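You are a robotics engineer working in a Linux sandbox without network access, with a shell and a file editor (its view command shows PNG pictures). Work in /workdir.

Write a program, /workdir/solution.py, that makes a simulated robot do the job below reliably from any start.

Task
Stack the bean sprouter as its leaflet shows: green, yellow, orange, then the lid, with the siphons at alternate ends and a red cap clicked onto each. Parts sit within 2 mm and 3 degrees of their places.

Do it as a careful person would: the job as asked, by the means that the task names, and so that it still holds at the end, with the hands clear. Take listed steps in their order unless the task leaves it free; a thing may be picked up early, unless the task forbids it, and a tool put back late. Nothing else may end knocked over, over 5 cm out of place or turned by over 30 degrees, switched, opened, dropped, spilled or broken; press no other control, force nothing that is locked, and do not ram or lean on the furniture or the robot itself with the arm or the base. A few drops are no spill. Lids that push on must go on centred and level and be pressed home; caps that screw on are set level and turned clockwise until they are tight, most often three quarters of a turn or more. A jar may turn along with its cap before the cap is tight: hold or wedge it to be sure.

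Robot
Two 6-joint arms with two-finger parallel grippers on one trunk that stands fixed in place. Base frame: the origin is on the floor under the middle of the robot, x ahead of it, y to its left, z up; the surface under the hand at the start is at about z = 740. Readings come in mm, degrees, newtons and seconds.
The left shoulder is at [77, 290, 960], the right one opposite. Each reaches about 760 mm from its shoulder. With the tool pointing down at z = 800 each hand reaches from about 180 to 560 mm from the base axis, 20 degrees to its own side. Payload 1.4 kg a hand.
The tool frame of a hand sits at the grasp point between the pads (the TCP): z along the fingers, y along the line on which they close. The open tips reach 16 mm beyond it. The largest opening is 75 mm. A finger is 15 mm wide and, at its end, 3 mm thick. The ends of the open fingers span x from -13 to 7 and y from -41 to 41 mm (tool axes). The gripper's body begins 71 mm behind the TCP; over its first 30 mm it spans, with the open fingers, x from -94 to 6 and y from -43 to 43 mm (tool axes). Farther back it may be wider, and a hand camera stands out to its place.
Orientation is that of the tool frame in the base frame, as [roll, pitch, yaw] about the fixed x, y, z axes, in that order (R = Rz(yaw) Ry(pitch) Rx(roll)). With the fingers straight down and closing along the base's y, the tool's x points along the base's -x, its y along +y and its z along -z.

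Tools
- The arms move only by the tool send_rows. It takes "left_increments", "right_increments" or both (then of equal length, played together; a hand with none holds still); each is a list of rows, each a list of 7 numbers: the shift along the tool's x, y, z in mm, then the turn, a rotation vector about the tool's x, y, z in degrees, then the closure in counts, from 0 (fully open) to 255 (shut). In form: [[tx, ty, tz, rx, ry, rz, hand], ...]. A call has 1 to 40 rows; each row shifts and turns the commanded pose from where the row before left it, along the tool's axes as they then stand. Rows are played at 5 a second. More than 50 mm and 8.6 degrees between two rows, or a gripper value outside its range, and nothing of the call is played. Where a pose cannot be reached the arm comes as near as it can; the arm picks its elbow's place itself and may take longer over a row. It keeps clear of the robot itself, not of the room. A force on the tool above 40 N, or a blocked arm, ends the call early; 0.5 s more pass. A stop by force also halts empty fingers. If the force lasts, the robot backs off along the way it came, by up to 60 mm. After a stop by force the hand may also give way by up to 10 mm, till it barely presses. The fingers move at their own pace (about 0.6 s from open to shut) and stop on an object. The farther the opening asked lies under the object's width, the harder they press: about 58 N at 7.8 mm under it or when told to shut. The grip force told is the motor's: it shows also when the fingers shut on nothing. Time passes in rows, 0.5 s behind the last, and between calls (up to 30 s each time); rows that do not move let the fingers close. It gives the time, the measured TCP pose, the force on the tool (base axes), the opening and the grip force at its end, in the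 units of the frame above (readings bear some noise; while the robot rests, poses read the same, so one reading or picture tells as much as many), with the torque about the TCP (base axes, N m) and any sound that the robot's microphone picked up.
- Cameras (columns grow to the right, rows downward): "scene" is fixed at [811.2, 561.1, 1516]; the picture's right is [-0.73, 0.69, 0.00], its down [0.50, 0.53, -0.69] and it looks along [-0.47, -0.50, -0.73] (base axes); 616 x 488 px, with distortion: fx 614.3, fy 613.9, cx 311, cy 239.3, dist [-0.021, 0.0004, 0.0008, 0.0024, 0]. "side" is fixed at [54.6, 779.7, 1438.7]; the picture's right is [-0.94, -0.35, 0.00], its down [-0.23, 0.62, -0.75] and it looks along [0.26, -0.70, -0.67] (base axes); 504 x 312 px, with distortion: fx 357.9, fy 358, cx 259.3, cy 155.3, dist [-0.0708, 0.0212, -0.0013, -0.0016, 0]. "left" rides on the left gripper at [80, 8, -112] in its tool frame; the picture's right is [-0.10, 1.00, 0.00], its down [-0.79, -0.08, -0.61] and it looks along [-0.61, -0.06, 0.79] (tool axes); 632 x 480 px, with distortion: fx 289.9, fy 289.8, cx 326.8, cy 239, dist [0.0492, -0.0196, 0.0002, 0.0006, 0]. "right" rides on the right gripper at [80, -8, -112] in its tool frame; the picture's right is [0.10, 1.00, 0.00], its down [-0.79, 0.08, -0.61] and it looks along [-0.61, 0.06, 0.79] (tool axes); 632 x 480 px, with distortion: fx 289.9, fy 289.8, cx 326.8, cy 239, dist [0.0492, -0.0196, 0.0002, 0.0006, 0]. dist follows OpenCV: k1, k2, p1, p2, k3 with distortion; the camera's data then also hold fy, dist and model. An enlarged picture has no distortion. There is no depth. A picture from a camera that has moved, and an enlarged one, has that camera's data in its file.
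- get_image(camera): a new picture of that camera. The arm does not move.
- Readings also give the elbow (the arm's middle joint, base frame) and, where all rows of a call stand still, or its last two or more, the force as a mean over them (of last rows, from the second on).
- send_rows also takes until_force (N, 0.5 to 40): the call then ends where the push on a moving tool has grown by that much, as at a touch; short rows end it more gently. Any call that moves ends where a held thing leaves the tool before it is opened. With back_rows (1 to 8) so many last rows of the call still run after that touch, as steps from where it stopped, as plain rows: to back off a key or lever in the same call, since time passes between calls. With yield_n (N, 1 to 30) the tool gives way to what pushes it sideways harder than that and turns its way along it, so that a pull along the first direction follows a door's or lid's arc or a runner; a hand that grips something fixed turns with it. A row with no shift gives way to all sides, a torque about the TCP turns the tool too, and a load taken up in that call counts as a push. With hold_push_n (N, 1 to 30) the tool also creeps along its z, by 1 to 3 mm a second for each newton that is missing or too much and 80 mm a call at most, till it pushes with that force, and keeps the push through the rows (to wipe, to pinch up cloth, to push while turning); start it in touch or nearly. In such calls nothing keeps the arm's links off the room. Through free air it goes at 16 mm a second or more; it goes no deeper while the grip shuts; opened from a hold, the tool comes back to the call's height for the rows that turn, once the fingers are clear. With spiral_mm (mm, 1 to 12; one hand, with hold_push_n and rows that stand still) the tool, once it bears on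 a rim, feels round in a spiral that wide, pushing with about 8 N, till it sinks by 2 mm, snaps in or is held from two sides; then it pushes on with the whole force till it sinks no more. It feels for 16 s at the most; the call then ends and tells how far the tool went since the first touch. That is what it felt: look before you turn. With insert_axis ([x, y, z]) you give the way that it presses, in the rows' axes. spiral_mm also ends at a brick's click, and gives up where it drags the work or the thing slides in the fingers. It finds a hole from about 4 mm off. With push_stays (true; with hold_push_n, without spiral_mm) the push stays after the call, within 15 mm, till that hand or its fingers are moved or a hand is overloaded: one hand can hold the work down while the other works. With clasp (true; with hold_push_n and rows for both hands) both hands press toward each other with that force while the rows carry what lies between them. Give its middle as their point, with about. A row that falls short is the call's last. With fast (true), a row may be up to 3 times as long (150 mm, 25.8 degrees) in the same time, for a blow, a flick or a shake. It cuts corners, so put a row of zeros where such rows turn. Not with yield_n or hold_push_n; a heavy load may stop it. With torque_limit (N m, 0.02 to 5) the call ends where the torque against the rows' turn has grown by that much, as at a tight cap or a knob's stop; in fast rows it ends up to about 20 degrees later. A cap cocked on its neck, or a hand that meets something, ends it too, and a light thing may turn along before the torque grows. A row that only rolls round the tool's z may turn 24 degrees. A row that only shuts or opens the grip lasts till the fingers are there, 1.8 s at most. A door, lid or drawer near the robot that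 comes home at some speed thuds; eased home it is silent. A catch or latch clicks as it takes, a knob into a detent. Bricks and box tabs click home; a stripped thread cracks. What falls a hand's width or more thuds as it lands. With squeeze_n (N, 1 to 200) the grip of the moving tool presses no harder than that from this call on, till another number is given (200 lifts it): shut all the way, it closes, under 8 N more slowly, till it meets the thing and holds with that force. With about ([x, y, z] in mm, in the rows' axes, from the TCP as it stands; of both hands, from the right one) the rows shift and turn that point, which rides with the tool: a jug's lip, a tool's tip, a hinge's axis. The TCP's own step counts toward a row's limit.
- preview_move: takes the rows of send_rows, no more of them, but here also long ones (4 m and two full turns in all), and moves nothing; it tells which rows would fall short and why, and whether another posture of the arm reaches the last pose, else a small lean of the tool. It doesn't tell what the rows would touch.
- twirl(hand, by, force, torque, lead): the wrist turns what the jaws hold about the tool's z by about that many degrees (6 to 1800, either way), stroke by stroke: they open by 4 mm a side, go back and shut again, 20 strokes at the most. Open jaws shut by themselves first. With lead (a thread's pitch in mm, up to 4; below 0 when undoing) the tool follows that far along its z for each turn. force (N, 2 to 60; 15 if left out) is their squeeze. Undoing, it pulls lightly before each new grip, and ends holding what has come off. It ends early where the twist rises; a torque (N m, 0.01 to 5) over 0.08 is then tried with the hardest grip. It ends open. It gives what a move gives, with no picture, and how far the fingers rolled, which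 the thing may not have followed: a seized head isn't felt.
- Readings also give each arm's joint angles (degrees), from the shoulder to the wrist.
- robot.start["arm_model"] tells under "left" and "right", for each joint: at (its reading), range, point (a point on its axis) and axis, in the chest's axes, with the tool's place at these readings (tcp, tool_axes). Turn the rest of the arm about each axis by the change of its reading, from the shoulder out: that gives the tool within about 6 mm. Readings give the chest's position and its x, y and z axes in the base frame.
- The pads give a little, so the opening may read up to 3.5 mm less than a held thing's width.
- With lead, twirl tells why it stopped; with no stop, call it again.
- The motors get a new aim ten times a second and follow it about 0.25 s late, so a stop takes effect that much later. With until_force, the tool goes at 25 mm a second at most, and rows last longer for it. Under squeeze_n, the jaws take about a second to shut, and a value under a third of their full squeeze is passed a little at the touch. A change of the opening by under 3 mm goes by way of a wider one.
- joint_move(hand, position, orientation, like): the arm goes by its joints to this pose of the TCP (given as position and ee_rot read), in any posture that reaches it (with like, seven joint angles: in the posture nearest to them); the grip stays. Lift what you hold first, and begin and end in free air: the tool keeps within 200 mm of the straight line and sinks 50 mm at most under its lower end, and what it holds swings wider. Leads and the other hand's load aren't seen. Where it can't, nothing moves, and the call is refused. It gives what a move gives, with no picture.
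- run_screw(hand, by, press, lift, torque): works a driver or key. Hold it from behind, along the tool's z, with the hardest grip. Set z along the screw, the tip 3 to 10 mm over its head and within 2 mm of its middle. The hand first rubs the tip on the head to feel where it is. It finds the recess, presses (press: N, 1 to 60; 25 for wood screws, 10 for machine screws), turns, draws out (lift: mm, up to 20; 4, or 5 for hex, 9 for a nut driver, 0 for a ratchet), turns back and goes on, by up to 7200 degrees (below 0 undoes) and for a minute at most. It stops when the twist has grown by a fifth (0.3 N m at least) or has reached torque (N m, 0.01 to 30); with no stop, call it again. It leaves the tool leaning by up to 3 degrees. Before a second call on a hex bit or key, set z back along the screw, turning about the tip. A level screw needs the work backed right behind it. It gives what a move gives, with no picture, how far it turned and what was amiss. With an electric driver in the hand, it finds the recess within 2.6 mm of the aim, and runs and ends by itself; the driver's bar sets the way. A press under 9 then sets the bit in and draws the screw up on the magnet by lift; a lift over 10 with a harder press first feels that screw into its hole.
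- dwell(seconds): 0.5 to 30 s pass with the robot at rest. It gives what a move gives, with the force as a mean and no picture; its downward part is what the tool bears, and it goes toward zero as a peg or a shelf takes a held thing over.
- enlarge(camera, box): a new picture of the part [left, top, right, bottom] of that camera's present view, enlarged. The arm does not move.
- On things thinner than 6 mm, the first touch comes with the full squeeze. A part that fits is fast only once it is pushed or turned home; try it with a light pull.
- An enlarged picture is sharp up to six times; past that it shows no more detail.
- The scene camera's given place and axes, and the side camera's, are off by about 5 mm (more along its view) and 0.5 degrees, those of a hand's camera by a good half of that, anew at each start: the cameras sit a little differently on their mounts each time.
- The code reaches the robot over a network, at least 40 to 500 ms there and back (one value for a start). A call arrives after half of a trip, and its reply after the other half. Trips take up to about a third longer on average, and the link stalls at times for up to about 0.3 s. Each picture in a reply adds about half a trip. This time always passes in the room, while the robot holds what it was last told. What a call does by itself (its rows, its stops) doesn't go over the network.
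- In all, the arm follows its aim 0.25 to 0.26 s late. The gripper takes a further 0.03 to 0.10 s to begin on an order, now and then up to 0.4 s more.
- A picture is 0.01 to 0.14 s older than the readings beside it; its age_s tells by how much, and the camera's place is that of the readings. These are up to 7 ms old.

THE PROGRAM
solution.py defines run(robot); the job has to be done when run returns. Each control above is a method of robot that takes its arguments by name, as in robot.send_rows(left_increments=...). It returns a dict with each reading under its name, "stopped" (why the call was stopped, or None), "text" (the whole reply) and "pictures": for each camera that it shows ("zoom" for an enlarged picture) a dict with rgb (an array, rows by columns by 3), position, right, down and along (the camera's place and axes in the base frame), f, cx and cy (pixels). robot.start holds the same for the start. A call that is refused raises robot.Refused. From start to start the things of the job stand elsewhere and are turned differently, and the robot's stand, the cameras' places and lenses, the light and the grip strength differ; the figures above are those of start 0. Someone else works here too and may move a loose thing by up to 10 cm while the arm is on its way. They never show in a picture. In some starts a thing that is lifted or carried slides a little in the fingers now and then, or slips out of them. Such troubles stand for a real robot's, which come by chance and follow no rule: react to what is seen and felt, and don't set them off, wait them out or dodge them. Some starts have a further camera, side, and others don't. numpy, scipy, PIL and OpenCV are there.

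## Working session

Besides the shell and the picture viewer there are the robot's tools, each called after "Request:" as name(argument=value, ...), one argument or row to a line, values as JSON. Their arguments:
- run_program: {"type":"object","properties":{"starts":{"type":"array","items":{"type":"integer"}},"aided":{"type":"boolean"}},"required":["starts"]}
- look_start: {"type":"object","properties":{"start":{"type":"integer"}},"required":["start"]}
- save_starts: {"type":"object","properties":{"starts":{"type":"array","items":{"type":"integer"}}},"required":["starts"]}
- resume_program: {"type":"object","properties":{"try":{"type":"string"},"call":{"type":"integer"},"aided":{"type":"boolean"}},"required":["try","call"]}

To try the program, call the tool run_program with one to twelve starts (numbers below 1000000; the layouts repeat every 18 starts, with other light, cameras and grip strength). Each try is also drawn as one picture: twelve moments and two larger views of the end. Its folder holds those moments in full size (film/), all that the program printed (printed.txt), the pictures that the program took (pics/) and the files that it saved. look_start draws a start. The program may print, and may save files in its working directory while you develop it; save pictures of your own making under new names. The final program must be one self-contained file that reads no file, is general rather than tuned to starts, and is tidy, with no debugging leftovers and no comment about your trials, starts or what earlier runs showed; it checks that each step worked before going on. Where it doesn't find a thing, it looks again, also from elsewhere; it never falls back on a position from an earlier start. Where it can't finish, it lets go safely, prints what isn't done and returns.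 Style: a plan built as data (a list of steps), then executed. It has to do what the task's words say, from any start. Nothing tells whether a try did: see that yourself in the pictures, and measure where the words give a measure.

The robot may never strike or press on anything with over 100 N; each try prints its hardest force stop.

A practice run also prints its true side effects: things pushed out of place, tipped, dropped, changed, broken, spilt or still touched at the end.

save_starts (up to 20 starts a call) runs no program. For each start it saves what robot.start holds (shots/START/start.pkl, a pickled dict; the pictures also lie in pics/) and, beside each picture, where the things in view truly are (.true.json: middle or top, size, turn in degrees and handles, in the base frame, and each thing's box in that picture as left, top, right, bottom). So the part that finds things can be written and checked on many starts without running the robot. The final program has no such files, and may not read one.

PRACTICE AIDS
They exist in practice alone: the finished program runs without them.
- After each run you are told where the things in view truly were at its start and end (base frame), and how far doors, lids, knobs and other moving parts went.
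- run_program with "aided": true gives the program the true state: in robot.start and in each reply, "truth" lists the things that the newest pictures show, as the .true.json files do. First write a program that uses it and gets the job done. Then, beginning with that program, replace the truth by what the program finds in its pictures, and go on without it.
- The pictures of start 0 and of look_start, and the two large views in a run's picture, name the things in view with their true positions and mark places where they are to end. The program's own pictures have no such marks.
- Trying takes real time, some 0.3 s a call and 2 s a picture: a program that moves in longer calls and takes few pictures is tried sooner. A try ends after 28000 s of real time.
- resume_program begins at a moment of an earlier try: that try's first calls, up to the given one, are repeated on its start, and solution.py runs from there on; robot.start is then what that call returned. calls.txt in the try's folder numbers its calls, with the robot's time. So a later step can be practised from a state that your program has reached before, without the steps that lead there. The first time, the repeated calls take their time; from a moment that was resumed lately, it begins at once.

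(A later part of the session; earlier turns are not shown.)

```bash
cd /workdir/dev; cat src/00_head.py src/90_dev.py; cat build.py
```

```text
"""Stacks the bean sprouter: three trays with their siphon caps, then the lid.

Lengths are in mm and angles in degrees; poses are 4 x 4 matrices.  A part's
frame lies in the middle of its underside, with x toward the siphon.
"""
import copy
import itertools
import math
from collections import namedtuple

import cv2
import numpy as np
from numpy.linalg import norm
from scipy import ndimage
from scipy.spatial.distance import cdist
from scipy.spatial.transform import Rotation

HANDS = ("left", "right")
TRAYS = ("green", "yellow", "orange")
CAPS = ("cap 1", "cap 2", "cap 3")
PARTS = TRAYS + ("dish", "lid") + CAPS

TABLE = 740.0
HALF = np.array([75.0, 55.0])
WALL = 3.0
ROUNDING = 0.25
LID_GLOW = (0.45, 0.72)
FOOT = 8.0
FOOT_INSET = 5.2
DISH_FOOT = 2.5
TOP = {"green": 44.0, "yellow": 44.0, "orange": 44.0, "dish": 46.0, "lid": 11.0, "cap": 21.0}
FLOOR = {"green": 11.0, "yellow": 11.0, "orange": 11.0, "dish": 8.0, "lid": 11.0}
HANDLE = np.array([25.0, 7.5, 32.0])
SIPHON = np.array([42.0, 0.0, 26.0])
SIPHON_PROFILE = ((3.95, 11.0), (3.95, 25.2), (3.2, 26.0))
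CAP_RADIUS = 8.0
CAP_PROFILE = ((8.0, 0.0), (8.0, 18.5), (6.0, 21.0))
LEAFLET_WIDTH = 420.0
CELL = 4.0

WRIST_MOTOR = 80.0
OPEN = 75.0
WIDE = 22.0
LOOSE = 12.0
FINGER_OUTLINE = ((-38.7, 0, -30), (-7.9, 0, 16), (5.8, 0, 16), (5.8, 2.8, 16), (5.8, 7.5, -10.6), (5.8, 21.5, -44))
CAP_SEAT = 12.0
ENTRY = {"cap": SIPHON[2] - CAP_SEAT, **{kind: FOOT for kind in TRAYS + ("lid",)}}
HOVER = 36.0
PROBES = 14
ATTEMPTS = 14

Step = namedtuple("Step", "part base")
PLAN = [
    Step("green", "dish"),
    Step("cap", "green"),
    Step("yellow", "green"),
    Step("cap", "yellow"),
    Step("orange", "yellow"),
    Step("cap", "orange"),
    Step("lid", "orange"),
]


class Trouble(Exception):
    """Something went otherwise than planned."""


def kind_of(name):
    return name.split()[0]


def other(hand):
    return HANDS[hand == "left"]


import os as _os, time as _time, pickle as _pickle
np.set_printoptions(precision=1, suppress=True, linewidth=200)
DEVS = {"n": 0, "t": 0.0, "truth": {}, "file": None, "fit": 0, "t0": _time.time()}
_NAMES = {'green seed tray': 'green', 'yellow seed tray': 'yellow', 'orange seed tray': 'orange', 'sprouter drip dish': 'dish', 'sprouter lid': 'lid', 'siphon cap': 'cap'}


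def log(*a):
    if DEVS["file"]:
        print(f"[{DEVS['n']} {DEVS['t']:.0f}s {_time.time() - DEVS['t0']:.0f}r]", *a, file=DEVS["file"], flush=True)


def _truth(kind, T):
    ts = [t for t in DEVS["truth"] or [] if _NAMES.get(t['name']) == kind]
    if not ts:
        return ""
    c = apply(T, (0, 0, (32 if kind == 'lid' else TOP[kind]) / 2))
    t = min(ts, key=lambda t: norm(c - t['centre']))
    return f"true {t['centre']} {t['yaw']} tilt {t.get('tilt')} err {c - t['centre']}"


class spy:
    def __init__(self, robot):
        self.r, self.start, self.Refused = robot, robot.start, robot.Refused
        DEVS["file"] = open("log.txt", "w"); _os.makedirs("fits", exist_ok=True)
        import builtins
        globals()["print"] = lambda *a, **k: (builtins.print(*a, **k), None if k else log("PRINT", *a))

    def __getattr__(self, key):
        def call(**kw):
            DEVS["n"] += 1
            if DEVS["n"] - DEVS.get("last", 0) > 420:
                raise RuntimeError("dev abort")
            if key == "send_rows" and DEVS.get("drop"):
                (k, rows), = kw.items()
                n = max(int(len(rows) * DEVS.pop("drop")), 1)
                self.r.send_rows(**{k: rows[:n]}); self.r.send_rows(**{k: [[0] * 6 + [150]] * 2})
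                log("FUMBLE", n, len(rows)); kw = {k: [[0] * 6 + [255]] * 2}; DEVS["last"] = DEVS["n"]
            r = getattr(self.r, key)(**kw)
            DEVS["t"] = r.get("time_s", DEVS["t"]); DEVS["truth"] = r.get("truth") or DEVS["truth"]
            if key == "send_rows":
                h = [h for h in HANDS if h + "_increments" in kw][0]
                log("  rows", h, len(kw[h + "_increments"]), np.array(r[h + "_position"]), "F", np.array(r[h + "_ft_force"]), "gap", r[h + "_finger_gap"], r["stopped"] or "", r.get("heard") or "",
                    *[l[50:140] for l in r["text"].split("\n") if "short" in l])
            if key == "preview_move" and "short" in r["text"]:
                log("  preview", r["text"][25:110].replace("\n", " "))
            return r
        return call


def log_move(job, m):
    w = job.world
    a, b = w.frame(m.name) @ m.grasp, job.goal(m) @ m.grasp
    log("MOVE", m.name, m.hand, "cost", round(m.cost, 1), "base", m.base, "grasp", m.grasp[:3, 3], "lean", round(180 - tilt_of(m.grasp)),
        "q", w.arms[m.hand].inverse(a).round(), w.arms[m.hand].inverse(b).round(), "to", job.goal(m)[:3, 3], "off", w.offsets(m.hand))


def log_sits(job, name, base):
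    w = job.world
    log("sits", name, job.offset(name, base), (w.frame(name) - w.frame(base))[:2, 3], _truth(kind_of(name), w.frame(name)), _truth(base, w.frame(base)))


_fit_pose = fit_pose


def fit_pose(view, kind, guess, doubt, start, reach, *rest):
    f = _fit_pose(view, kind, guess, doubt, start, reach, *rest)
    if DEVS["file"] and f.seen > 0.15:
        DEVS["fit"] += 1
        n = DEVS["fit"]
        log(f"    fit#{n} {view.camera} {kind} sup {f.support:.2f} seen {f.seen:.2f} sur {f.surprise:.1f} sc {view.scale(f.pose[:3, 3]):.1f} d", to_vector(inv(guess) @ f.pose), _truth(kind, f.pose))
        if not hasattr(view, "file"):
            view.file = f"fits/{n}.jpg"
            cv2.imwrite(view.file, view.rgb[..., ::-1].astype(np.uint8), [1, 96, cv2.IMWRITE_JPEG_SAMPLING_FACTOR, cv2.IMWRITE_JPEG_SAMPLING_FACTOR_444])
        meta = {k: getattr(view, k) for k in ("camera", "size", "focal", "centre", "dist", "pose", "file")}
        _pickle.dump((meta, cv2.imencode(".png", view.hidden)[1], (kind, guess, doubt, start, reach, *rest), tuple(f), DEVS["truth"]), open(f"fits/{n}.pkl", "wb"))
    return f


def _truths(job, m):
    def err(name):
        kind, T = kind_of(name), job.world.frame(name)
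        c = apply(T, (0, 0, (32 if kind == 'lid' else TOP[kind]) / 2))
        es = [c - t['centre'] for t in DEVS["truth"] or [] if _NAMES.get(t['name']) == kind]
        return min(es, key=norm) if es else np.full(3, np.nan)
    return f"relerr {err(m.name) - err(m.base)}"


def log_stack(job, name, base):
    w = job.world
    t = {_NAMES.get(t['name']): np.array(t['centre'][:2]) for t in DEVS["truth"] or []}
    out = []
    for n in [n for n in w.base_of if n not in CAPS]:
        b = (w.frame("dish")[:3, :3] @ ((inv(w.frame("dish")) @ w.frame(n))[:3, 3] * (1, 1, 0)))[:2]
        true = t[n] - t["dish"] if n in t and "dish" in t else np.full(2, np.nan)
        out.append(f"{n} {b} t{true} e{b - true}")
    log("stack", *out)


_START = int(_os.getcwd().rpartition("start")[2]) if "_start" in _os.getcwd() else 0
_RNG = np.random.default_rng(_START)


def sabotage(move, count, aside):
    if 1000 <= _START < 2000 and count == 0:
        return unit(_RNG.normal(size=2)) * (2.6 if move.name in CAPS else 4.5)
    return aside


def fumble(job, move):
    if 4000 <= _START < 5000 and move.name not in DEVS and move.name not in CAPS:
        DEVS[move.name] = 1; w = job.world; now = w.frame(move.name)[:3, 3]
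        props = [n for n in w.in_view() if n != move.name and n not in w.base_of]
        props.sort(key=lambda n: norm(w.frame(n)[:3, 3] - now) + 100 * (n in CAPS) + 60 * (n == "lid"))
        for n in props:
            p = w.frame(n)[:3, 3]; d = unit((now - p) * (1, 1, 0) + _RNG.normal(size=3) * (40, 40, 0))
            to = p + d * (_RNG.uniform(20, 45) if n in CAPS else _RNG.uniform(50, 100)) + (0, 0, TOP[kind_of(n)] + 35)
            try:
                job.make_room(move.hand, [shift(*(to - now)) @ w.frame(move.hand)], p)
                job.mover.travel(move.hand, shift(*(to - now)) @ w.frame(move.hand))
            except Trouble:
                continue
            log("FUMBLE on", n); DEVS["drop"] = 1.0
            job.mover.play(move.hand, [w.arms[move.hand].reading])
    if 2000 <= _START < 4000 and move.name not in DEVS and (move.name in CAPS) == (_START < 3000):
        DEVS[move.name] = 1
        DEVS["drop"] = _RNG.uniform(0.25, 0.8)
import glob,sys
def build(dev=True):
    out=''
    for f in sorted(glob.glob('/workdir/dev/src/*.py')):
        if not dev and 'dev' in f.split('/')[-1]: continue
        out+=''.join(l for l in open(f) if dev or '# DEV' not in l)
    return out.rstrip()+'\n'
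if __name__=='__main__':
    open('/workdir/dev/S.py','w').write(build())
    if len(sys.argv)>1: open('/workdir/solution.py','w').write(build(sys.argv[1]=='dev'))
```

```bash
cd /workdir; python3 dev/build.py final; python3 -m pyflakes solution.py 2>&1 | head; grep -n "DEV\|log(" solution.py | head; wc solution.py; awk 'length>120' solution.py | wc -l
```

```text
python3.13: No module named pyflakes
236:            red, green, blue = np.log(cv2.GaussianBlur(self.rgb, (0, 0), 0.6) + 6).transpose(2, 0, 1)
486:    white = np.log(view.rgb.min(2) + 20)
493:    red = np.log(view.rgb[..., 0] + 10)
500:    red, green, _ = np.log(cv2.GaussianBlur(view.rgb, (0, 0), 0.6) + 6).transpose(2, 0, 1)
 1971 12037 98492 solution.py
15
```

Request:
run_program(
  starts=[67,68,69,70,71,72,73,74,75,76,77,78],
)

```text
start 67: the program ran to its end; ended at 507 s after 513 calls; force stops 0; side effects: none; picture: runs/035_start67/film.png
truly, at the start (base frame, mm): sprouter drip dish middle [424.0, 198.0, 763.0], turned 3.0 degrees; green seed tray middle [313.0, 397.0, 762.0], turned -68.0 degrees; yellow seed tray middle [563.0, 27.0, 762.0], turned -92.0 degrees; orange seed tray middle [533.0, 368.0, 762.0], turned 11.0 degrees; sprouter lid middle [366.0, -115.0, 756.0], turned -174.0 degrees; siphon cap middle [373.0, 94.0, 750.0], turned -35.0 degrees; siphon cap middle [273.0, 196.0, 750.0], turned -123.0 degrees; siphon cap middle [430.0, 46.0, 750.0], turned 149.0 degrees; cone disc middle [314.0, -275.0, 771.0], turned -90.0 degrees; cone disc middle [404.0, -275.0, 771.0], turned -90.0 degrees; cone disc middle [314.0, -370.0, 771.0], turned -90.0 degrees; red sealing ring middle [504.0, -270.0, 761.0], turned -90.0 degrees; cone disc middle [404.0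, -370.0, 771.0], turned -90.0 degrees; drying board middle [414.0, -370.0, 760.0], turned -90.0 degrees
truly, at the end (base frame, mm): sprouter drip dish middle [424.0, 198.0, 763.0], turned 3.0 degrees; green seed tray middle [424.0, 198.0, 800.0], turned 3.0 degrees; yellow seed tray middle [424.0, 198.0, 836.0], turned -177.0 degrees; orange seed tray middle [423.0, 197.0, 872.0], turned 3.0 degrees; sprouter lid middle [424.0, 197.0, 902.0], turned -176.0 degrees; siphon cap middle [465.0, 200.0, 873.0], turned -152.0 degrees; sprouter leaflet middle [744.0, 203.0, 873.0], turned -88.0 degrees; cone disc middle [314.0, -275.0, 771.0], turned -90.0 degrees; cone disc middle [404.0, -275.0, 771.0], turned -90.0 degrees
cap onto orange: cap 3 not seen where expected
The sprouter is stacked.

start 68: the program ran to its end; ended at 543 s after 547 calls; force stops 0; side effects: none; picture: runs/035_start68/film.png
truly, at the start (base frame, mm): sprouter drip dish middle [443.0, 119.0, 763.0], turned -87.0 degrees; green seed tray middle [303.0, 317.0, 762.0], turned -90.0 degrees; yellow seed tray middle [528.0, -79.0, 762.0], turned -116.0 degrees; orange seed tray middle [491.0, 330.0, 762.0], turned -86.0 degrees; sprouter lid middle [356.0, -91.0, 756.0], turned -85.0 degrees; siphon cap middle [311.0, 134.0, 750.0], turned -7.0 degrees; siphon cap middle [292.0, 57.0, 750.0], turned -94.0 degrees; siphon cap middle [256.0, -20.0, 750.0], turned -49.0 degrees; cone disc middle [314.0, -325.0, 771.0], turned -90.0 degrees; cone disc middle [404.0, -325.0, 771.0], turned -90.0 degrees; red sealing ring middle [504.0, -320.0, 761.0], turned -90.0 degrees; cone disc middle [314.0, -420.0, 771.0], turned -90.0 degrees; cone disc middle [404.0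, -420.0, 771.0], turned -90.0 degrees; drying board middle [414.0, -420.0, 760.0], turned -90.0 degrees; drum hood middle [504.0, -420.0, 777.0], turned -90.0 degrees; cone disc middle [314.0, -515.0, 771.0], turned -90.0 degrees
truly, at the end (base frame, mm): sprouter drip dish middle [443.0, 119.0, 763.0], turned -87.0 degrees; green seed tray middle [444.0, 119.0, 800.0], turned 93.0 degrees; yellow seed tray middle [444.0, 119.0, 836.0], turned -88.0 degrees; orange seed tray middle [443.0, 119.0, 872.0], turned 92.0 degrees; sprouter lid middle [443.0, 119.0, 902.0], turned -87.0 degrees; siphon cap middle [442.0, 161.0, 801.0], turned 25.0 degrees; siphon cap middle [446.0, 77.0, 837.0], turned 30.0 degrees; siphon cap middle [442.0, 161.0, 873.0], turned -106.0 degrees; cone disc middle [314.0, -325.0, 771.0], turned -90.0 degrees; sprouter leaflet middle [751.0, 188.0, 873.0], turned -83.0 degrees; cone disc middle [404.0, -325.0, 771.0], turned -90.0 degrees
The sprouter is stacked.

start 69: the program ran to its end; ended at 513 s after 456 calls; force stops 0; side effects: none; picture: runs/035_start69/film.png
truly, at the start (base frame, mm): sprouter drip dish middle [452.0, 57.0, 763.0], turned 1.0 degrees; green seed tray middle [307.0, 257.0, 762.0], turned -97.0 degrees; yellow seed tray middle [512.0, -161.0, 762.0], turned -120.0 degrees; orange seed tray middle [472.0, 301.0, 762.0], turned 108.0 degrees; sprouter lid middle [314.0, -252.0, 756.0], turned 81.0 degrees; siphon cap middle [307.0, 27.0, 750.0], turned -160.0 degrees; siphon cap middle [289.0, 87.0, 750.0], turned -161.0 degrees; siphon cap middle [333.0, -43.0, 750.0], turned -3.0 degrees; cone disc middle [354.0, -425.0, 771.0], turned -90.0 degrees; cone disc middle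 [264.0, -425.0, 771.0], turned -90.0 degrees; red sealing ring middle [454.0, -420.0, 761.0], turned -90.0 degrees; cone disc middle [354.0, -520.0, 771.0], turned -90.0 degrees; cone disc middle [264.0, -520.0, 771.0], turned -90.0 degrees; drying board middle [364.0, -520.0, 760.0], turned -90.0 degrees; drum hood middle [454.0, -520.0, 777.0], turned -90.0 degrees; sprouter leaflet middle [716.0, 71.0, 873.0], turned -91.0 degrees
truly, at the end (base frame, mm): sprouter drip dish middle [452.0, 57.0, 763.0], turned 1.0 degrees; green seed tray middle [452.0, 57.0, 800.0], turned -179.0 degrees; yellow seed tray middle [451.0, 57.0, 836.0], turned 1.0 degrees; orange seed tray middle [452.0, 56.0, 872.0], turned -179.0 degrees; sprouter lid middle [452.0, 56.0, 902.0], turned 1.0 degrees; siphon cap middle [493.0, 58.0, 837.0], turned -84.0 degrees; siphon cap middle [410.0, 55.0, 873.0], turned -10.0 degrees; siphon cap middle [410.0, 56.0, 801.0], turned 73.0 degrees; sprouter leaflet middle [716.0, 71.0, 873.0], turned -91.0 degrees
yellow onto green: yellow not seen where expected
The sprouter is stacked.

start 70: the program ran to its end; ended at 447 s after 501 calls; force stops 0; side effects: none; picture: runs/035_start70/film.png
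truly, at the start (base frame, mm): sprouter drip dish middle [385.0, 158.0, 763.0], turned -2.0 degrees; green seed tray middle [251.0, 314.0, 762.0], turned -87.0 degrees; yellow seed tray middle [459.0, -17.0, 762.0], turned 99.0 degrees; orange seed tray middle [507.0, 369.0, 762.0], turned 91.0 degrees; sprouter lid middle [258.0, -40.0, 756.0], turned -86.0 degrees; siphon cap middle [276.0, 99.0, 750.0], turned -22.0 degrees; siphon cap middle [207.0, 120.0, 750.0], turned -8.0 degrees; siphon cap middle [282.0, 180.0, 750.0], turned -170.0 degrees; cone disc middle [264.0, -325.0, 771.0], turned -90.0 degrees; cone disc middle [354.0, -325.0, 771.0], turned -90.0 degrees; red sealing ring middle [454.0, -320.0, 761.0], turned -90.0 degrees; sprouter leaflet middle [659.0, 38.0, 873.0], turned -93.0 degrees; cone disc middle [264.0, -420.0, 771.0], turned -90.0 degrees; drying board middle [364.0, -420.0, 760.0], turned -90.0 degrees
truly, at the end (base frame, mm): sprouter drip dish middle [385.0, 158.0, 763.0], turned -2.0 degrees; green seed tray middle [385.0, 158.0, 800.0], turned -2.0 degrees; yellow seed tray middle [385.0, 158.0, 836.0], turned 178.0 degrees; orange seed tray middle [385.0, 159.0, 872.0], turned -2.0 degrees; sprouter lid middle [384.0, 158.0, 902.0], turned -2.0 degrees; siphon cap middle [427.0, 157.0, 801.0], turned -24.0 degrees; siphon cap middle [427.0, 157.0, 873.0], turned -54.0 degrees; siphon cap middle [343.0, 159.0, 837.0], turned -82.0 degrees; sprouter leaflet middle [659.0, 38.0, 873.0], turned -93.0 degrees
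cap onto green: cap 1 has left the fingers
The sprouter is stacked.

start 71: the program ran to its end; ended at 512 s after 512 calls; force stops 0; side effects: none; picture: runs/035_start71/film.png
truly, at the start (base frame, mm): sprouter drip dish middle [384.0, -4.0, 763.0], turned -63.0 degrees; green seed tray middle [289.0, 234.0, 762.0], turned 14.0 degrees; yellow seed tray middle [479.0, -204.0, 762.0], turned -90.0 degrees; orange seed tray middle [465.0, 296.0, 762.0], turned -101.0 degrees; sprouter lid middle [319.0, -210.0, 756.0], turned 116.0 degrees; siphon cap middle [253.0, 107.0, 750.0], turned -93.0 degrees; siphon cap middle [195.0, 48.0, 750.0], turned 104.0 degrees; siphon cap middle [205.0, -5.0, 750.0], turned 34.0 degrees; cone disc middle [354.0, -425.0, 771.0], turned -90.0 degrees; cone disc middle [264.0, -425.0, 771.0], turned -90.0 degrees; red sealing ring middle [454.0, -420.0, 761.0], turned -90.0 degrees; cone disc middle [354.0, -520.0, 771.0], turned -90.0 degrees; cone disc middle [264.0, -520.0, 771.0], turned -90.0 degrees; drying board middle [364.0, -520.0, 760.0], turned -90.0 degrees; drum hood middle [454.0, -520.0, 777.0], turned -90.0 degrees; sprouter leaflet middle [678.0, 9.0, 873.0], turned -91.0 degrees
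truly, at the end (base frame, mm): sprouter drip dish middle [384.0, -4.0, 763.0], turned -63.0 degrees; green seed tray middle [385.0, -3.0, 800.0], turned -63.0 degrees; yellow seed tray middle [384.0, -3.0, 836.0], turned 117.0 degrees; orange seed tray middle [385.0, -3.0, 872.0], turned -63.0 degrees; sprouter lid middle [385.0, -3.0, 902.0], turned 117.0 degrees; siphon cap middle [404.0, -40.0, 801.0], turned -127.0 degrees; siphon cap middle [404.0, -41.0, 873.0], turned 146.0 degrees; siphon cap middle [365.0, 34.0, 837.0], turned 16.0 degrees; sprouter leaflet middle [678.0, 9.0, 873.0], turned -91.0 degrees; cone disc middle [354.0, -425.0, 771.0], turned -90.0 degrees; red sealing ring middle [454.0, -420.0, 761.0], turned -90.0 degrees; cone disc middle [264.0, -425.0, 771.0], turned -90.0 degrees
cap onto orange: no clear way for the right hand
cap onto orange: no clear way for the right hand
cap onto orange: no clear way for the right hand
cap onto orange: no clear way for the right hand
cap onto orange: no clear way for the right hand
The sprouter is stacked.

start 72: the program ran to its end; ended at 715 s after 742 calls; force stops 0; side effects: none; picture: runs/035_start72/film.png
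truly, at the start (base frame, mm): sprouter drip dish middle [411.0, 46.0, 763.0], turned 89.0 degrees; green seed tray middle [313.0, 353.0, 762.0], turned 70.0 degrees; yellow seed tray middle [489.0, -167.0, 762.0], turned 112.0 degrees; orange seed tray middle [542.0, 311.0, 762.0], turned -121.0 degrees; sprouter lid middle [301.0, -152.0, 756.0], turned 134.0 degrees; siphon cap middle [316.0, 200.0, 750.0], turned -49.0 degrees; siphon cap middle [266.0, 156.0, 750.0], turned 11.0 degrees; siphon cap middle [253.0, 108.0, 750.0], turned 77.0 degrees; cone disc middle [264.0, -375.0, 771.0], turned -90.0 degrees; cone disc middle [354.0, -375.0, 771.0], turned -90.0 degrees; red sealing ring middle [454.0, -370.0, 761.0], turned -90.0 degrees; cone disc middle [264.0, -470.0, 771.0], turned -90.0 degrees; sprouter leaflet middle [690.0, -30.0, 873.0], turned -91.0 degrees; cone disc middle [354.0, -470.0, 771.0], turned -90.0 degrees; drying board middle [364.0, -470.0, 760.0], turned -90.0 degrees; drum hood middle [454.0, -470.0, 777.0], turned -90.0 degrees
truly, at the end (base frame, mm): sprouter drip dish middle [411.0, 46.0, 763.0], turned 89.0 degrees; green seed tray middle [411.0, 46.0, 800.0], turned -91.0 degrees; yellow seed tray middle [411.0, 46.0, 836.0], turned 90.0 degrees; orange seed tray middle [411.0, 47.0, 872.0], turned -91.0 degrees; sprouter lid middle [412.0, 46.0, 902.0], turned 89.0 degrees; siphon cap middle [411.0, 5.0, 873.0], turned -103.0 degrees; sprouter leaflet middle [690.0, -30.0, 873.0], turned -91.0 degrees; cone disc middle [264.0, -375.0, 771.0], turned -90.0 degrees; cone disc middle [354.0, -375.0, 771.0], turned -90.0 degrees
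cap onto green: cap 3 not seen where expected
The sprouter is stacked.

start 73: the program ran to its end; ended at 461 s after 486 calls; force stops 0; side effects: none; picture: runs/035_start73/film.png
truly, at the start (base frame, mm): sprouter drip dish middle [476.0, -39.0, 763.0], turned -167.0 degrees; green seed tray middle [293.0, 165.0, 762.0], turned -97.0 degrees; yellow seed tray middle [440.0, -337.0, 762.0], turned 178.0 degrees; orange seed tray middle [485.0, 204.0, 762.0], turned 108.0 degrees; sprouter lid middle [307.0, -167.0, 756.0], turned -95.0 degrees; siphon cap middle [235.0, 60.0, 750.0], turned -2.0 degrees; siphon cap middle [248.0, -13.0, 750.0], turned 37.0 degrees; siphon cap middle [323.0, 7.0, 750.0], turned -93.0 degrees; cone disc middle [264.0, -475.0, 771.0], turned -90.0 degrees; cone disc middle [354.0, -475.0, 771.0], turned -90.0 degrees; red sealing ring middle [454.0, -470.0, 761.0], turned -90.0 degrees; cone disc middle [264.0, -570.0, 771.0], turned -90.0 degrees; cone disc middle [354.0, -570.0, 771.0], turned -90.0 degrees; drying board middle [364.0, -570.0, 760.0], turned -90.0 degrees; drum hood middle [454.0, -570.0, 777.0], turned -90.0 degrees; white parting disc middle [354.0, -665.0, 781.0], turned -90.0 degrees
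truly, at the end (base frame, mm): sprouter drip dish middle [476.0, -39.0, 763.0], turned -167.0 degrees; green seed tray middle [477.0, -39.0, 800.0], turned 13.0 degrees; yellow seed tray middle [477.0, -39.0, 836.0], turned -167.0 degrees; orange seed tray middle [477.0, -38.0, 872.0], turned 14.0 degrees; sprouter lid middle [477.0, -38.0, 902.0], turned -166.0 degrees; siphon cap middle [518.0, -28.0, 873.0], turned -65.0 degrees; siphon cap middle [436.0, -48.0, 837.0], turned -86.0 degrees; siphon cap middle [518.0, -29.0, 801.0], turned -51.0 degrees; sprouter leaflet middle [695.0, -36.0, 873.0], turned -96.0 degrees; red sealing ring middle [454.0, -470.0, 761.0], turned -90.0 degrees; cone disc middle [354.0, -475.0, 771.0], turned -90.0 degrees
green onto dish: green not seen where expected
The sprouter is stacked.

start 74: the program ran to its end; ended at 749 s after 625 calls; force stops 0; side effects: none; picture: runs/035_start74/film.png
truly, at the start (base frame, mm): sprouter drip dish middle [550.0, 111.0, 763.0], turned 176.0 degrees; green seed tray middle [401.0, 333.0, 762.0], turned 97.0 degrees; yellow seed tray middle [622.0, -164.0, 762.0], turned -5.0 degrees; orange seed tray middle [565.0, 273.0, 762.0], turned 82.0 degrees; sprouter lid middle [446.0, -177.0, 756.0], turned -91.0 degrees; siphon cap middle [434.0, 47.0, 750.0], turned 173.0 degrees; siphon cap middle [351.0, 177.0, 750.0], turned 21.0 degrees; siphon cap middle [462.0, -6.0, 750.0], turned -63.0 degrees; cone disc middle [364.0, -375.0, 771.0], turned -90.0 degrees; cone disc middle [454.0, -375.0, 771.0], turned -90.0 degrees; red sealing ring middle [554.0, -370.0, 761.0], turned -90.0 degrees; cone disc middle [364.0, -470.0, 771.0], turned -90.0 degrees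; cone disc middle [454.0, -470.0, 771.0], turned -90.0 degrees; drying board middle [464.0, -470.0, 760.0], turned -90.0 degrees
truly, at the end (base frame, mm): sprouter drip dish middle [550.0, 112.0, 763.0], turned 176.0 degrees; green seed tray middle [550.0, 111.0, 800.0], turned 176.0 degrees; yellow seed tray middle [551.0, 112.0, 836.0], turned -4.0 degrees; orange seed tray middle [550.0, 111.0, 872.0], turned 175.0 degrees; sprouter lid middle [550.0, 111.0, 902.0], turned -5.0 degrees; siphon cap middle [508.0, 114.0, 801.0], turned 18.0 degrees; siphon cap middle [508.0, 115.0, 873.0], turned 103.0 degrees; siphon cap middle [592.0, 109.0, 837.0], turned -84.0 degrees; sprouter leaflet middle [805.0, 164.0, 873.0], turned -78.0 degrees
The sprouter is stacked.

start 75: the program ran to its end; ended at 449 s after 494 calls; force stops 0; side effects: none; picture: runs/035_start75/film.png
truly, at the start (base frame, mm): sprouter drip dish middle [431.0, 76.0, 763.0], turned 92.0 degrees; green seed tray middle [273.0, 393.0, 762.0], turned 43.0 degrees; yellow seed tray middle [443.0, -117.0, 762.0], turned 73.0 degrees; orange seed tray middle [520.0, 419.0, 762.0], turned -157.0 degrees; sprouter lid middle [296.0, -115.0, 756.0], turned -89.0 degrees; siphon cap middle [272.0, 204.0, 750.0], turned 0.0 degrees; siphon cap middle [241.0, 164.0, 750.0], turned -29.0 degrees; siphon cap middle [304.0, 18.0, 750.0], turned 106.0 degrees; cone disc middle [264.0, -325.0, 771.0], turned -90.0 degrees; cone disc middle [354.0, -325.0, 771.0], turned -90.0 degrees; red sealing ring middle [454.0, -320.0, 761.0], turned -90.0 degrees; cone disc middle [264.0, -420.0, 771.0], turned -90.0 degrees; cone disc middle [354.0, -420.0, 771.0], turned -90.0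 degrees; drying board middle [364.0, -420.0, 760.0], turned -90.0 degrees; drum hood middle [454.0, -420.0, 777.0], turned -90.0 degrees; sprouter leaflet middle [671.0, 80.0, 873.0], turned -85.0 degrees
truly, at the end (base frame, mm): sprouter drip dish middle [431.0, 76.0, 763.0], turned 92.0 degrees; green seed tray middle [431.0, 77.0, 800.0], turned -88.0 degrees; yellow seed tray middle [431.0, 76.0, 836.0], turned 91.0 degrees; orange seed tray middle [431.0, 77.0, 872.0], turned -88.0 degrees; sprouter lid middle [431.0, 77.0, 902.0], turned -88.0 degrees; siphon cap middle [433.0, 35.0, 873.0], turned 2.0 degrees; sprouter leaflet middle [671.0, 80.0, 873.0], turned -85.0 degrees; red sealing ring middle [454.0, -320.0, 761.0], turned -90.0 degrees; cone disc middle [354.0, -325.0, 771.0], turned -90.0 degrees; cone disc middle [264.0, -325.0, 771.0], turned -90.0 degrees
lid onto orange: lid has left the fingers
The sprouter is stacked.

start 76: the program ran to its end; ended at 600 s after 433 calls; force stops 0; side effects: none; picture: runs/035_start76/film.png
truly, at the start (base frame, mm): sprouter drip dish middle [474.0, 78.0, 763.0], turned 57.0 degrees; green seed tray middle [337.0, 329.0, 762.0], turned -48.0 degrees; yellow seed tray middle [492.0, -116.0, 762.0], turned -93.0 degrees; orange seed tray middle [522.0, 328.0, 762.0], turned 93.0 degrees; sprouter lid middle [333.0, -172.0, 756.0], turned -109.0 degrees; siphon cap middle [263.0, 93.0, 750.0], turned 89.0 degrees; siphon cap middle [306.0, 41.0, 750.0], turned 48.0 degrees; siphon cap middle [310.0, 167.0, 750.0], turned 114.0 degrees; cone disc middle [314.0, -375.0, 771.0], turned -90.0 degrees; cone disc middle [404.0, -375.0, 771.0], turned -90.0 degrees; red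 sealing ring middle [504.0, -370.0, 761.0], turned -90.0 degrees; cone disc middle [314.0, -470.0, 771.0], turned -90.0 degrees; cone disc middle [404.0, -470.0, 771.0], turned -90.0 degrees; drying board middle [414.0, -470.0, 760.0], turned -90.0 degrees; drum hood middle [504.0, -470.0, 777.0], turned -90.0 degrees
truly, at the end (base frame, mm): sprouter drip dish middle [474.0, 78.0, 763.0], turned 57.0 degrees; green seed tray middle [474.0, 78.0, 800.0], turned 57.0 degrees; yellow seed tray middle [475.0, 78.0, 836.0], turned -123.0 degrees; orange seed tray middle [474.0, 78.0, 872.0], turned 57.0 degrees; sprouter lid middle [474.0, 78.0, 902.0], turned -122.0 degrees; siphon cap middle [497.0, 114.0, 873.0], turned 56.0 degrees; siphon cap middle [497.0, 113.0, 801.0], turned -30.0 degrees; siphon cap middle [452.0, 43.0, 837.0], turned 173.0 degrees; sprouter leaflet middle [718.0, 130.0, 873.0], turned -96.0 degrees; red sealing ring middle [504.0, -370.0, 761.0], turned -90.0 degrees; cone disc middle [404.0, -375.0, 771.0], turned -90.0 degrees
The sprouter is stacked.

start 77: the program ran to its end; ended at 385 s after 467 calls; force stops 0; side effects: none; picture: runs/035_start77/film.png
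truly, at the start (base frame, mm): sprouter drip dish middle [455.0, 160.0, 763.0], turned 113.0 degrees; green seed tray middle [262.0, 373.0, 762.0], turned -100.0 degrees; yellow seed tray middle [488.0, -62.0, 762.0], turned 106.0 degrees; orange seed tray middle [471.0, 413.0, 762.0], turned -140.0 degrees; sprouter lid middle [282.0, -13.0, 756.0], turned 70.0 degrees; siphon cap middle [348.0, 219.0, 750.0], turned 166.0 degrees; siphon cap middle [246.0, 223.0, 750.0], turned -88.0 degrees; siphon cap middle [282.0, 111.0, 750.0], turned 22.0 degrees; cone disc middle [264.0, -275.0, 771.0], turned -90.0 degrees; cone disc middle [354.0, -275.0, 771.0], turned -90.0 degrees; red sealing ring middle [454.0, -270.0, 761.0], turned -90.0 degrees; cone disc middle [264.0, -370.0, 771.0], turned -90.0 degrees; cone disc middle [354.0, -370.0, 771.0], turned -90.0 degrees; drying board middle [364.0, -370.0, 760.0], turned -90.0 degrees; sprouter leaflet middle [683.0, 240.0, 873.0], turned -91.0 degrees; drum hood middle [454.0, -370.0, 777.0], turned -90.0 degrees
truly, at the end (base frame, mm): sprouter drip dish middle [455.0, 160.0, 763.0], turned 113.0 degrees; green seed tray middle [454.0, 160.0, 800.0], turned -67.0 degrees; yellow seed tray middle [454.0, 160.0, 836.0], turned 113.0 degrees; orange seed tray middle [454.0, 159.0, 872.0], turned -67.0 degrees; sprouter lid middle [454.0, 159.0, 902.0], turned 113.0 degrees; siphon cap middle [471.0, 122.0, 801.0], turned 145.0 degrees; siphon cap middle [437.0, 198.0, 837.0], turned 110.0 degrees; siphon cap middle [471.0, 120.0, 873.0], turned 150.0 degrees; sprouter leaflet middle [683.0, 240.0, 873.0], turned -91.0 degrees; red sealing ring middle [454.0, -270.0, 761.0], turned -90.0 degrees; cone disc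 middle [354.0, -275.0, 771.0], turned -90.0 degrees; cone disc middle [264.0, -275.0, 771.0], turned -90.0 degrees; drum hood middle [454.0, -370.0, 777.0], turned -90.0 degrees; cone disc middle [354.0, -370.0, 771.0], turned -90.0 degrees
The sprouter is stacked.

start 78: the program ran to its end; ended at 586 s after 517 calls; force stops 0; side effects: none; picture: runs/035_start78/film.png
truly, at the start (base frame, mm): sprouter drip dish middle [533.0, 99.0, 763.0], turned -159.0 degrees; green seed tray middle [382.0, 299.0, 762.0], turned 79.0 degrees; yellow seed tray middle [572.0, -232.0, 762.0], turned 26.0 degrees; orange seed tray middle [608.0, 293.0, 762.0], turned -17.0 degrees; sprouter lid middle [383.0, -233.0, 756.0], turned 82.0 degrees; siphon cap middle [416.0, 16.0, 750.0], turned -111.0 degrees; siphon cap middle [459.0, -65.0, 750.0], turned 95.0 degrees; siphon cap middle [506.0, -59.0, 750.0], turned -46.0 degrees; cone disc middle [364.0, -425.0, 771.0], turned -90.0 degrees; cone disc middle [454.0, -425.0, 771.0], turned -90.0 degrees; red sealing ring middle [554.0, -420.0, 761.0], turned -90.0 degrees; cone disc middle [364.0, -520.0, 771.0], turned -90.0 degrees; cone disc middle [454.0, -520.0, 771.0], turned -90.0 degrees; drying board middle [464.0, -520.0, 760.0], turned -90.0 degrees; drum hood middle [554.0, -520.0, 777.0], turned -90.0 degrees
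truly, at the end (base frame, mm): sprouter drip dish middle [533.0, 99.0, 763.0], turned -159.0 degrees; green seed tray middle [533.0, 100.0, 800.0], turned -159.0 degrees; yellow seed tray middle [534.0, 99.0, 836.0], turned 21.0 degrees; orange seed tray middle [535.0, 100.0, 872.0], turned -159.0 degrees; sprouter lid middle [534.0, 99.0, 902.0], turned 21.0 degrees; siphon cap middle [494.0, 85.0, 801.0], turned 72.0 degrees; siphon cap middle [495.0, 85.0, 873.0], turned 160.0 degrees; siphon cap middle [573.0, 115.0, 837.0], turned -25.0 degrees; sprouter leaflet middle [775.0, -13.0, 873.0], turned -89.0 degrees; cone disc middle [454.0, -425.0, 771.0], turned -90.0 degrees
The sprouter is stacked.
```

View /workdir/runs/035_start72/film.png

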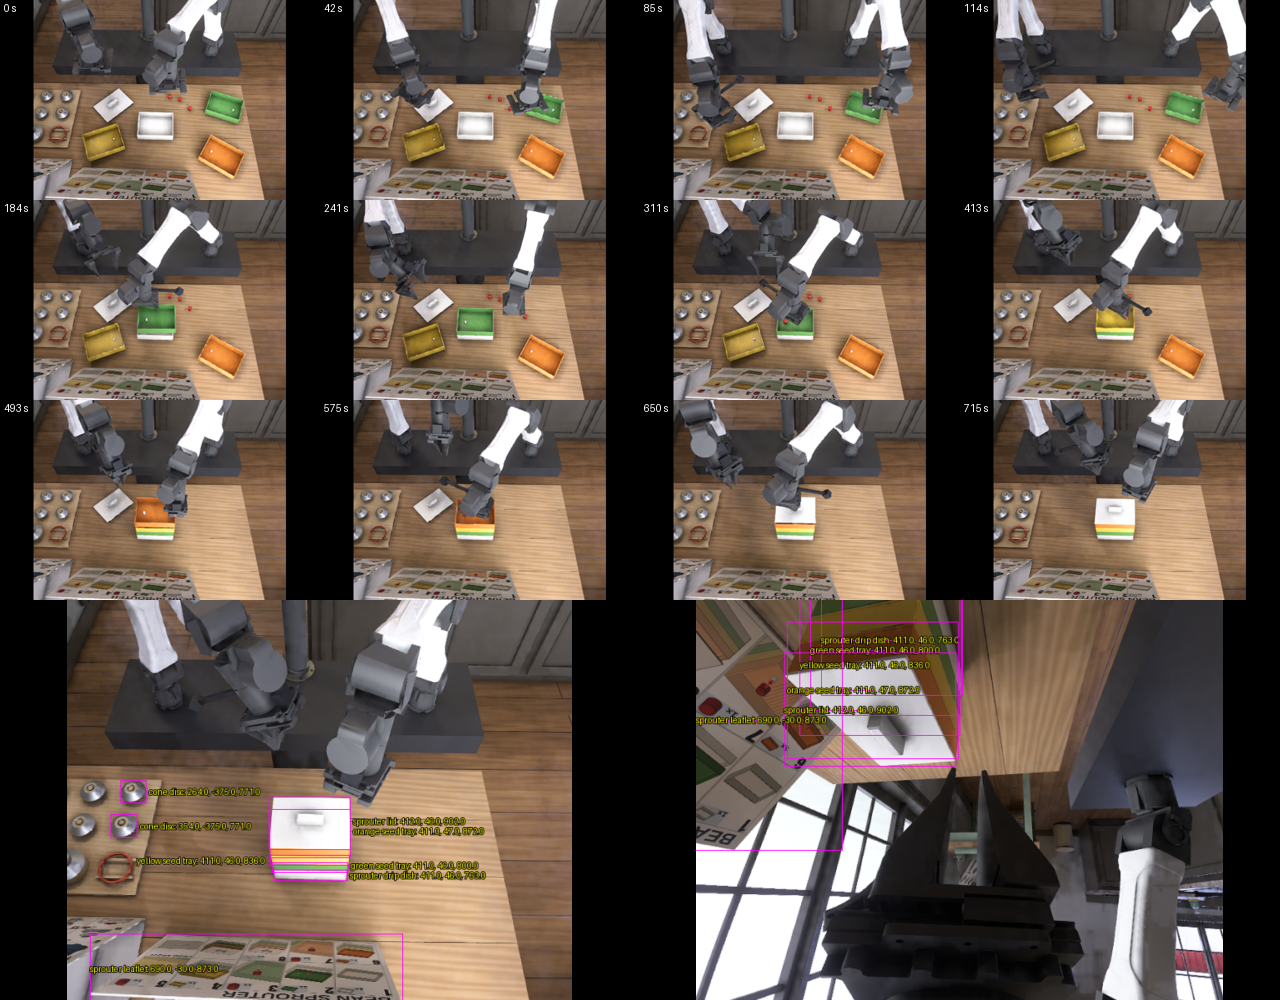

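```bash
cd /workdir; ls runs/035_start72 runs/035_start72/film; for s in 67 68 69 70 71 72 73 74 75 76 77 78; do echo $s $(grep -c -i "snap\|click" runs/035_start$s/calls.txt) $(grep -c -i "thud" runs/035_start$s/calls.txt); done; head -5 runs/035_start72/calls.txt | cut -c1-200
```

```text
runs/035_start72:
calls.txt
film
film.png
pics
printed.txt
solution.py

runs/035_start72/film:
00_0s.png
01_42s.png
02_85s.png
03_114s.png
04_184s.png
05_241s.png
06_311s.png
07_413s.png
08_493s.png
09_575s.png
10_650s.png
11_715s.png
67 0 0
68 0 0
69 0 0
70 0 0
71 0 0
72 0 0
73 0 0
74 0 0
75 0 0
76 0 0
77 0 0
78 0 0
1 0.8 s get_image
2 1.0 s get_image
3 1.2 s get_image
4 1.6 s enlarge
5 2.2 s enlarge
```

```bash
cd /workdir; ls runs/035_start72/pics | wc -l; ls runs/035_start72/pics | head -12; cat runs/035_start72/pics/$(ls runs/035_start72/pics | grep json | sed -n 20p) | head -c 900; echo; sed -n 300,320p runs/035_start72/calls.txt; df -h /workdir | tail -1; du -sh runs
```

```text
964
000_left.json
000_left.png
000_right.json
000_right.png
000_scene.json
000_scene.png
000_side.json
000_side.png
001_left.json
001_left.png
002_right.json
002_right.png
{"position": [210.0, -172.6, 1139.3], "right": [-0.1007, 0.9949, 0.0039], "down": [0.7886, 0.0775, 0.61], "along": [0.6066, 0.0645, -0.7924], "f": 1287.7, "cx": 473.8, "cy": 323.3, "age_s": 0.021}
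300 295.7 s enlarge
301 295.9 s enlarge
302 298.1 s send_rows
303 299.5 s send_rows
304 300.5 s send_rows
305 302.3 s send_rows
306 303.1 s send_rows
307 303.4 s preview_move
308 305.0 s send_rows
309 305.1 s enlarge
310 305.3 s enlarge
311 305.4 s enlarge
312 305.6 s enlarge
313 307.3 s enlarge
314 307.5 s enlarge
315 307.7 s enlarge
316 307.8 s enlarge
317 308.8 s get_image
318 309.6 s get_image
319 310.5 s enlarge
320 310.8 s get_image
/dev/vda        252G   20G   63G  24% /
18G	runs
```

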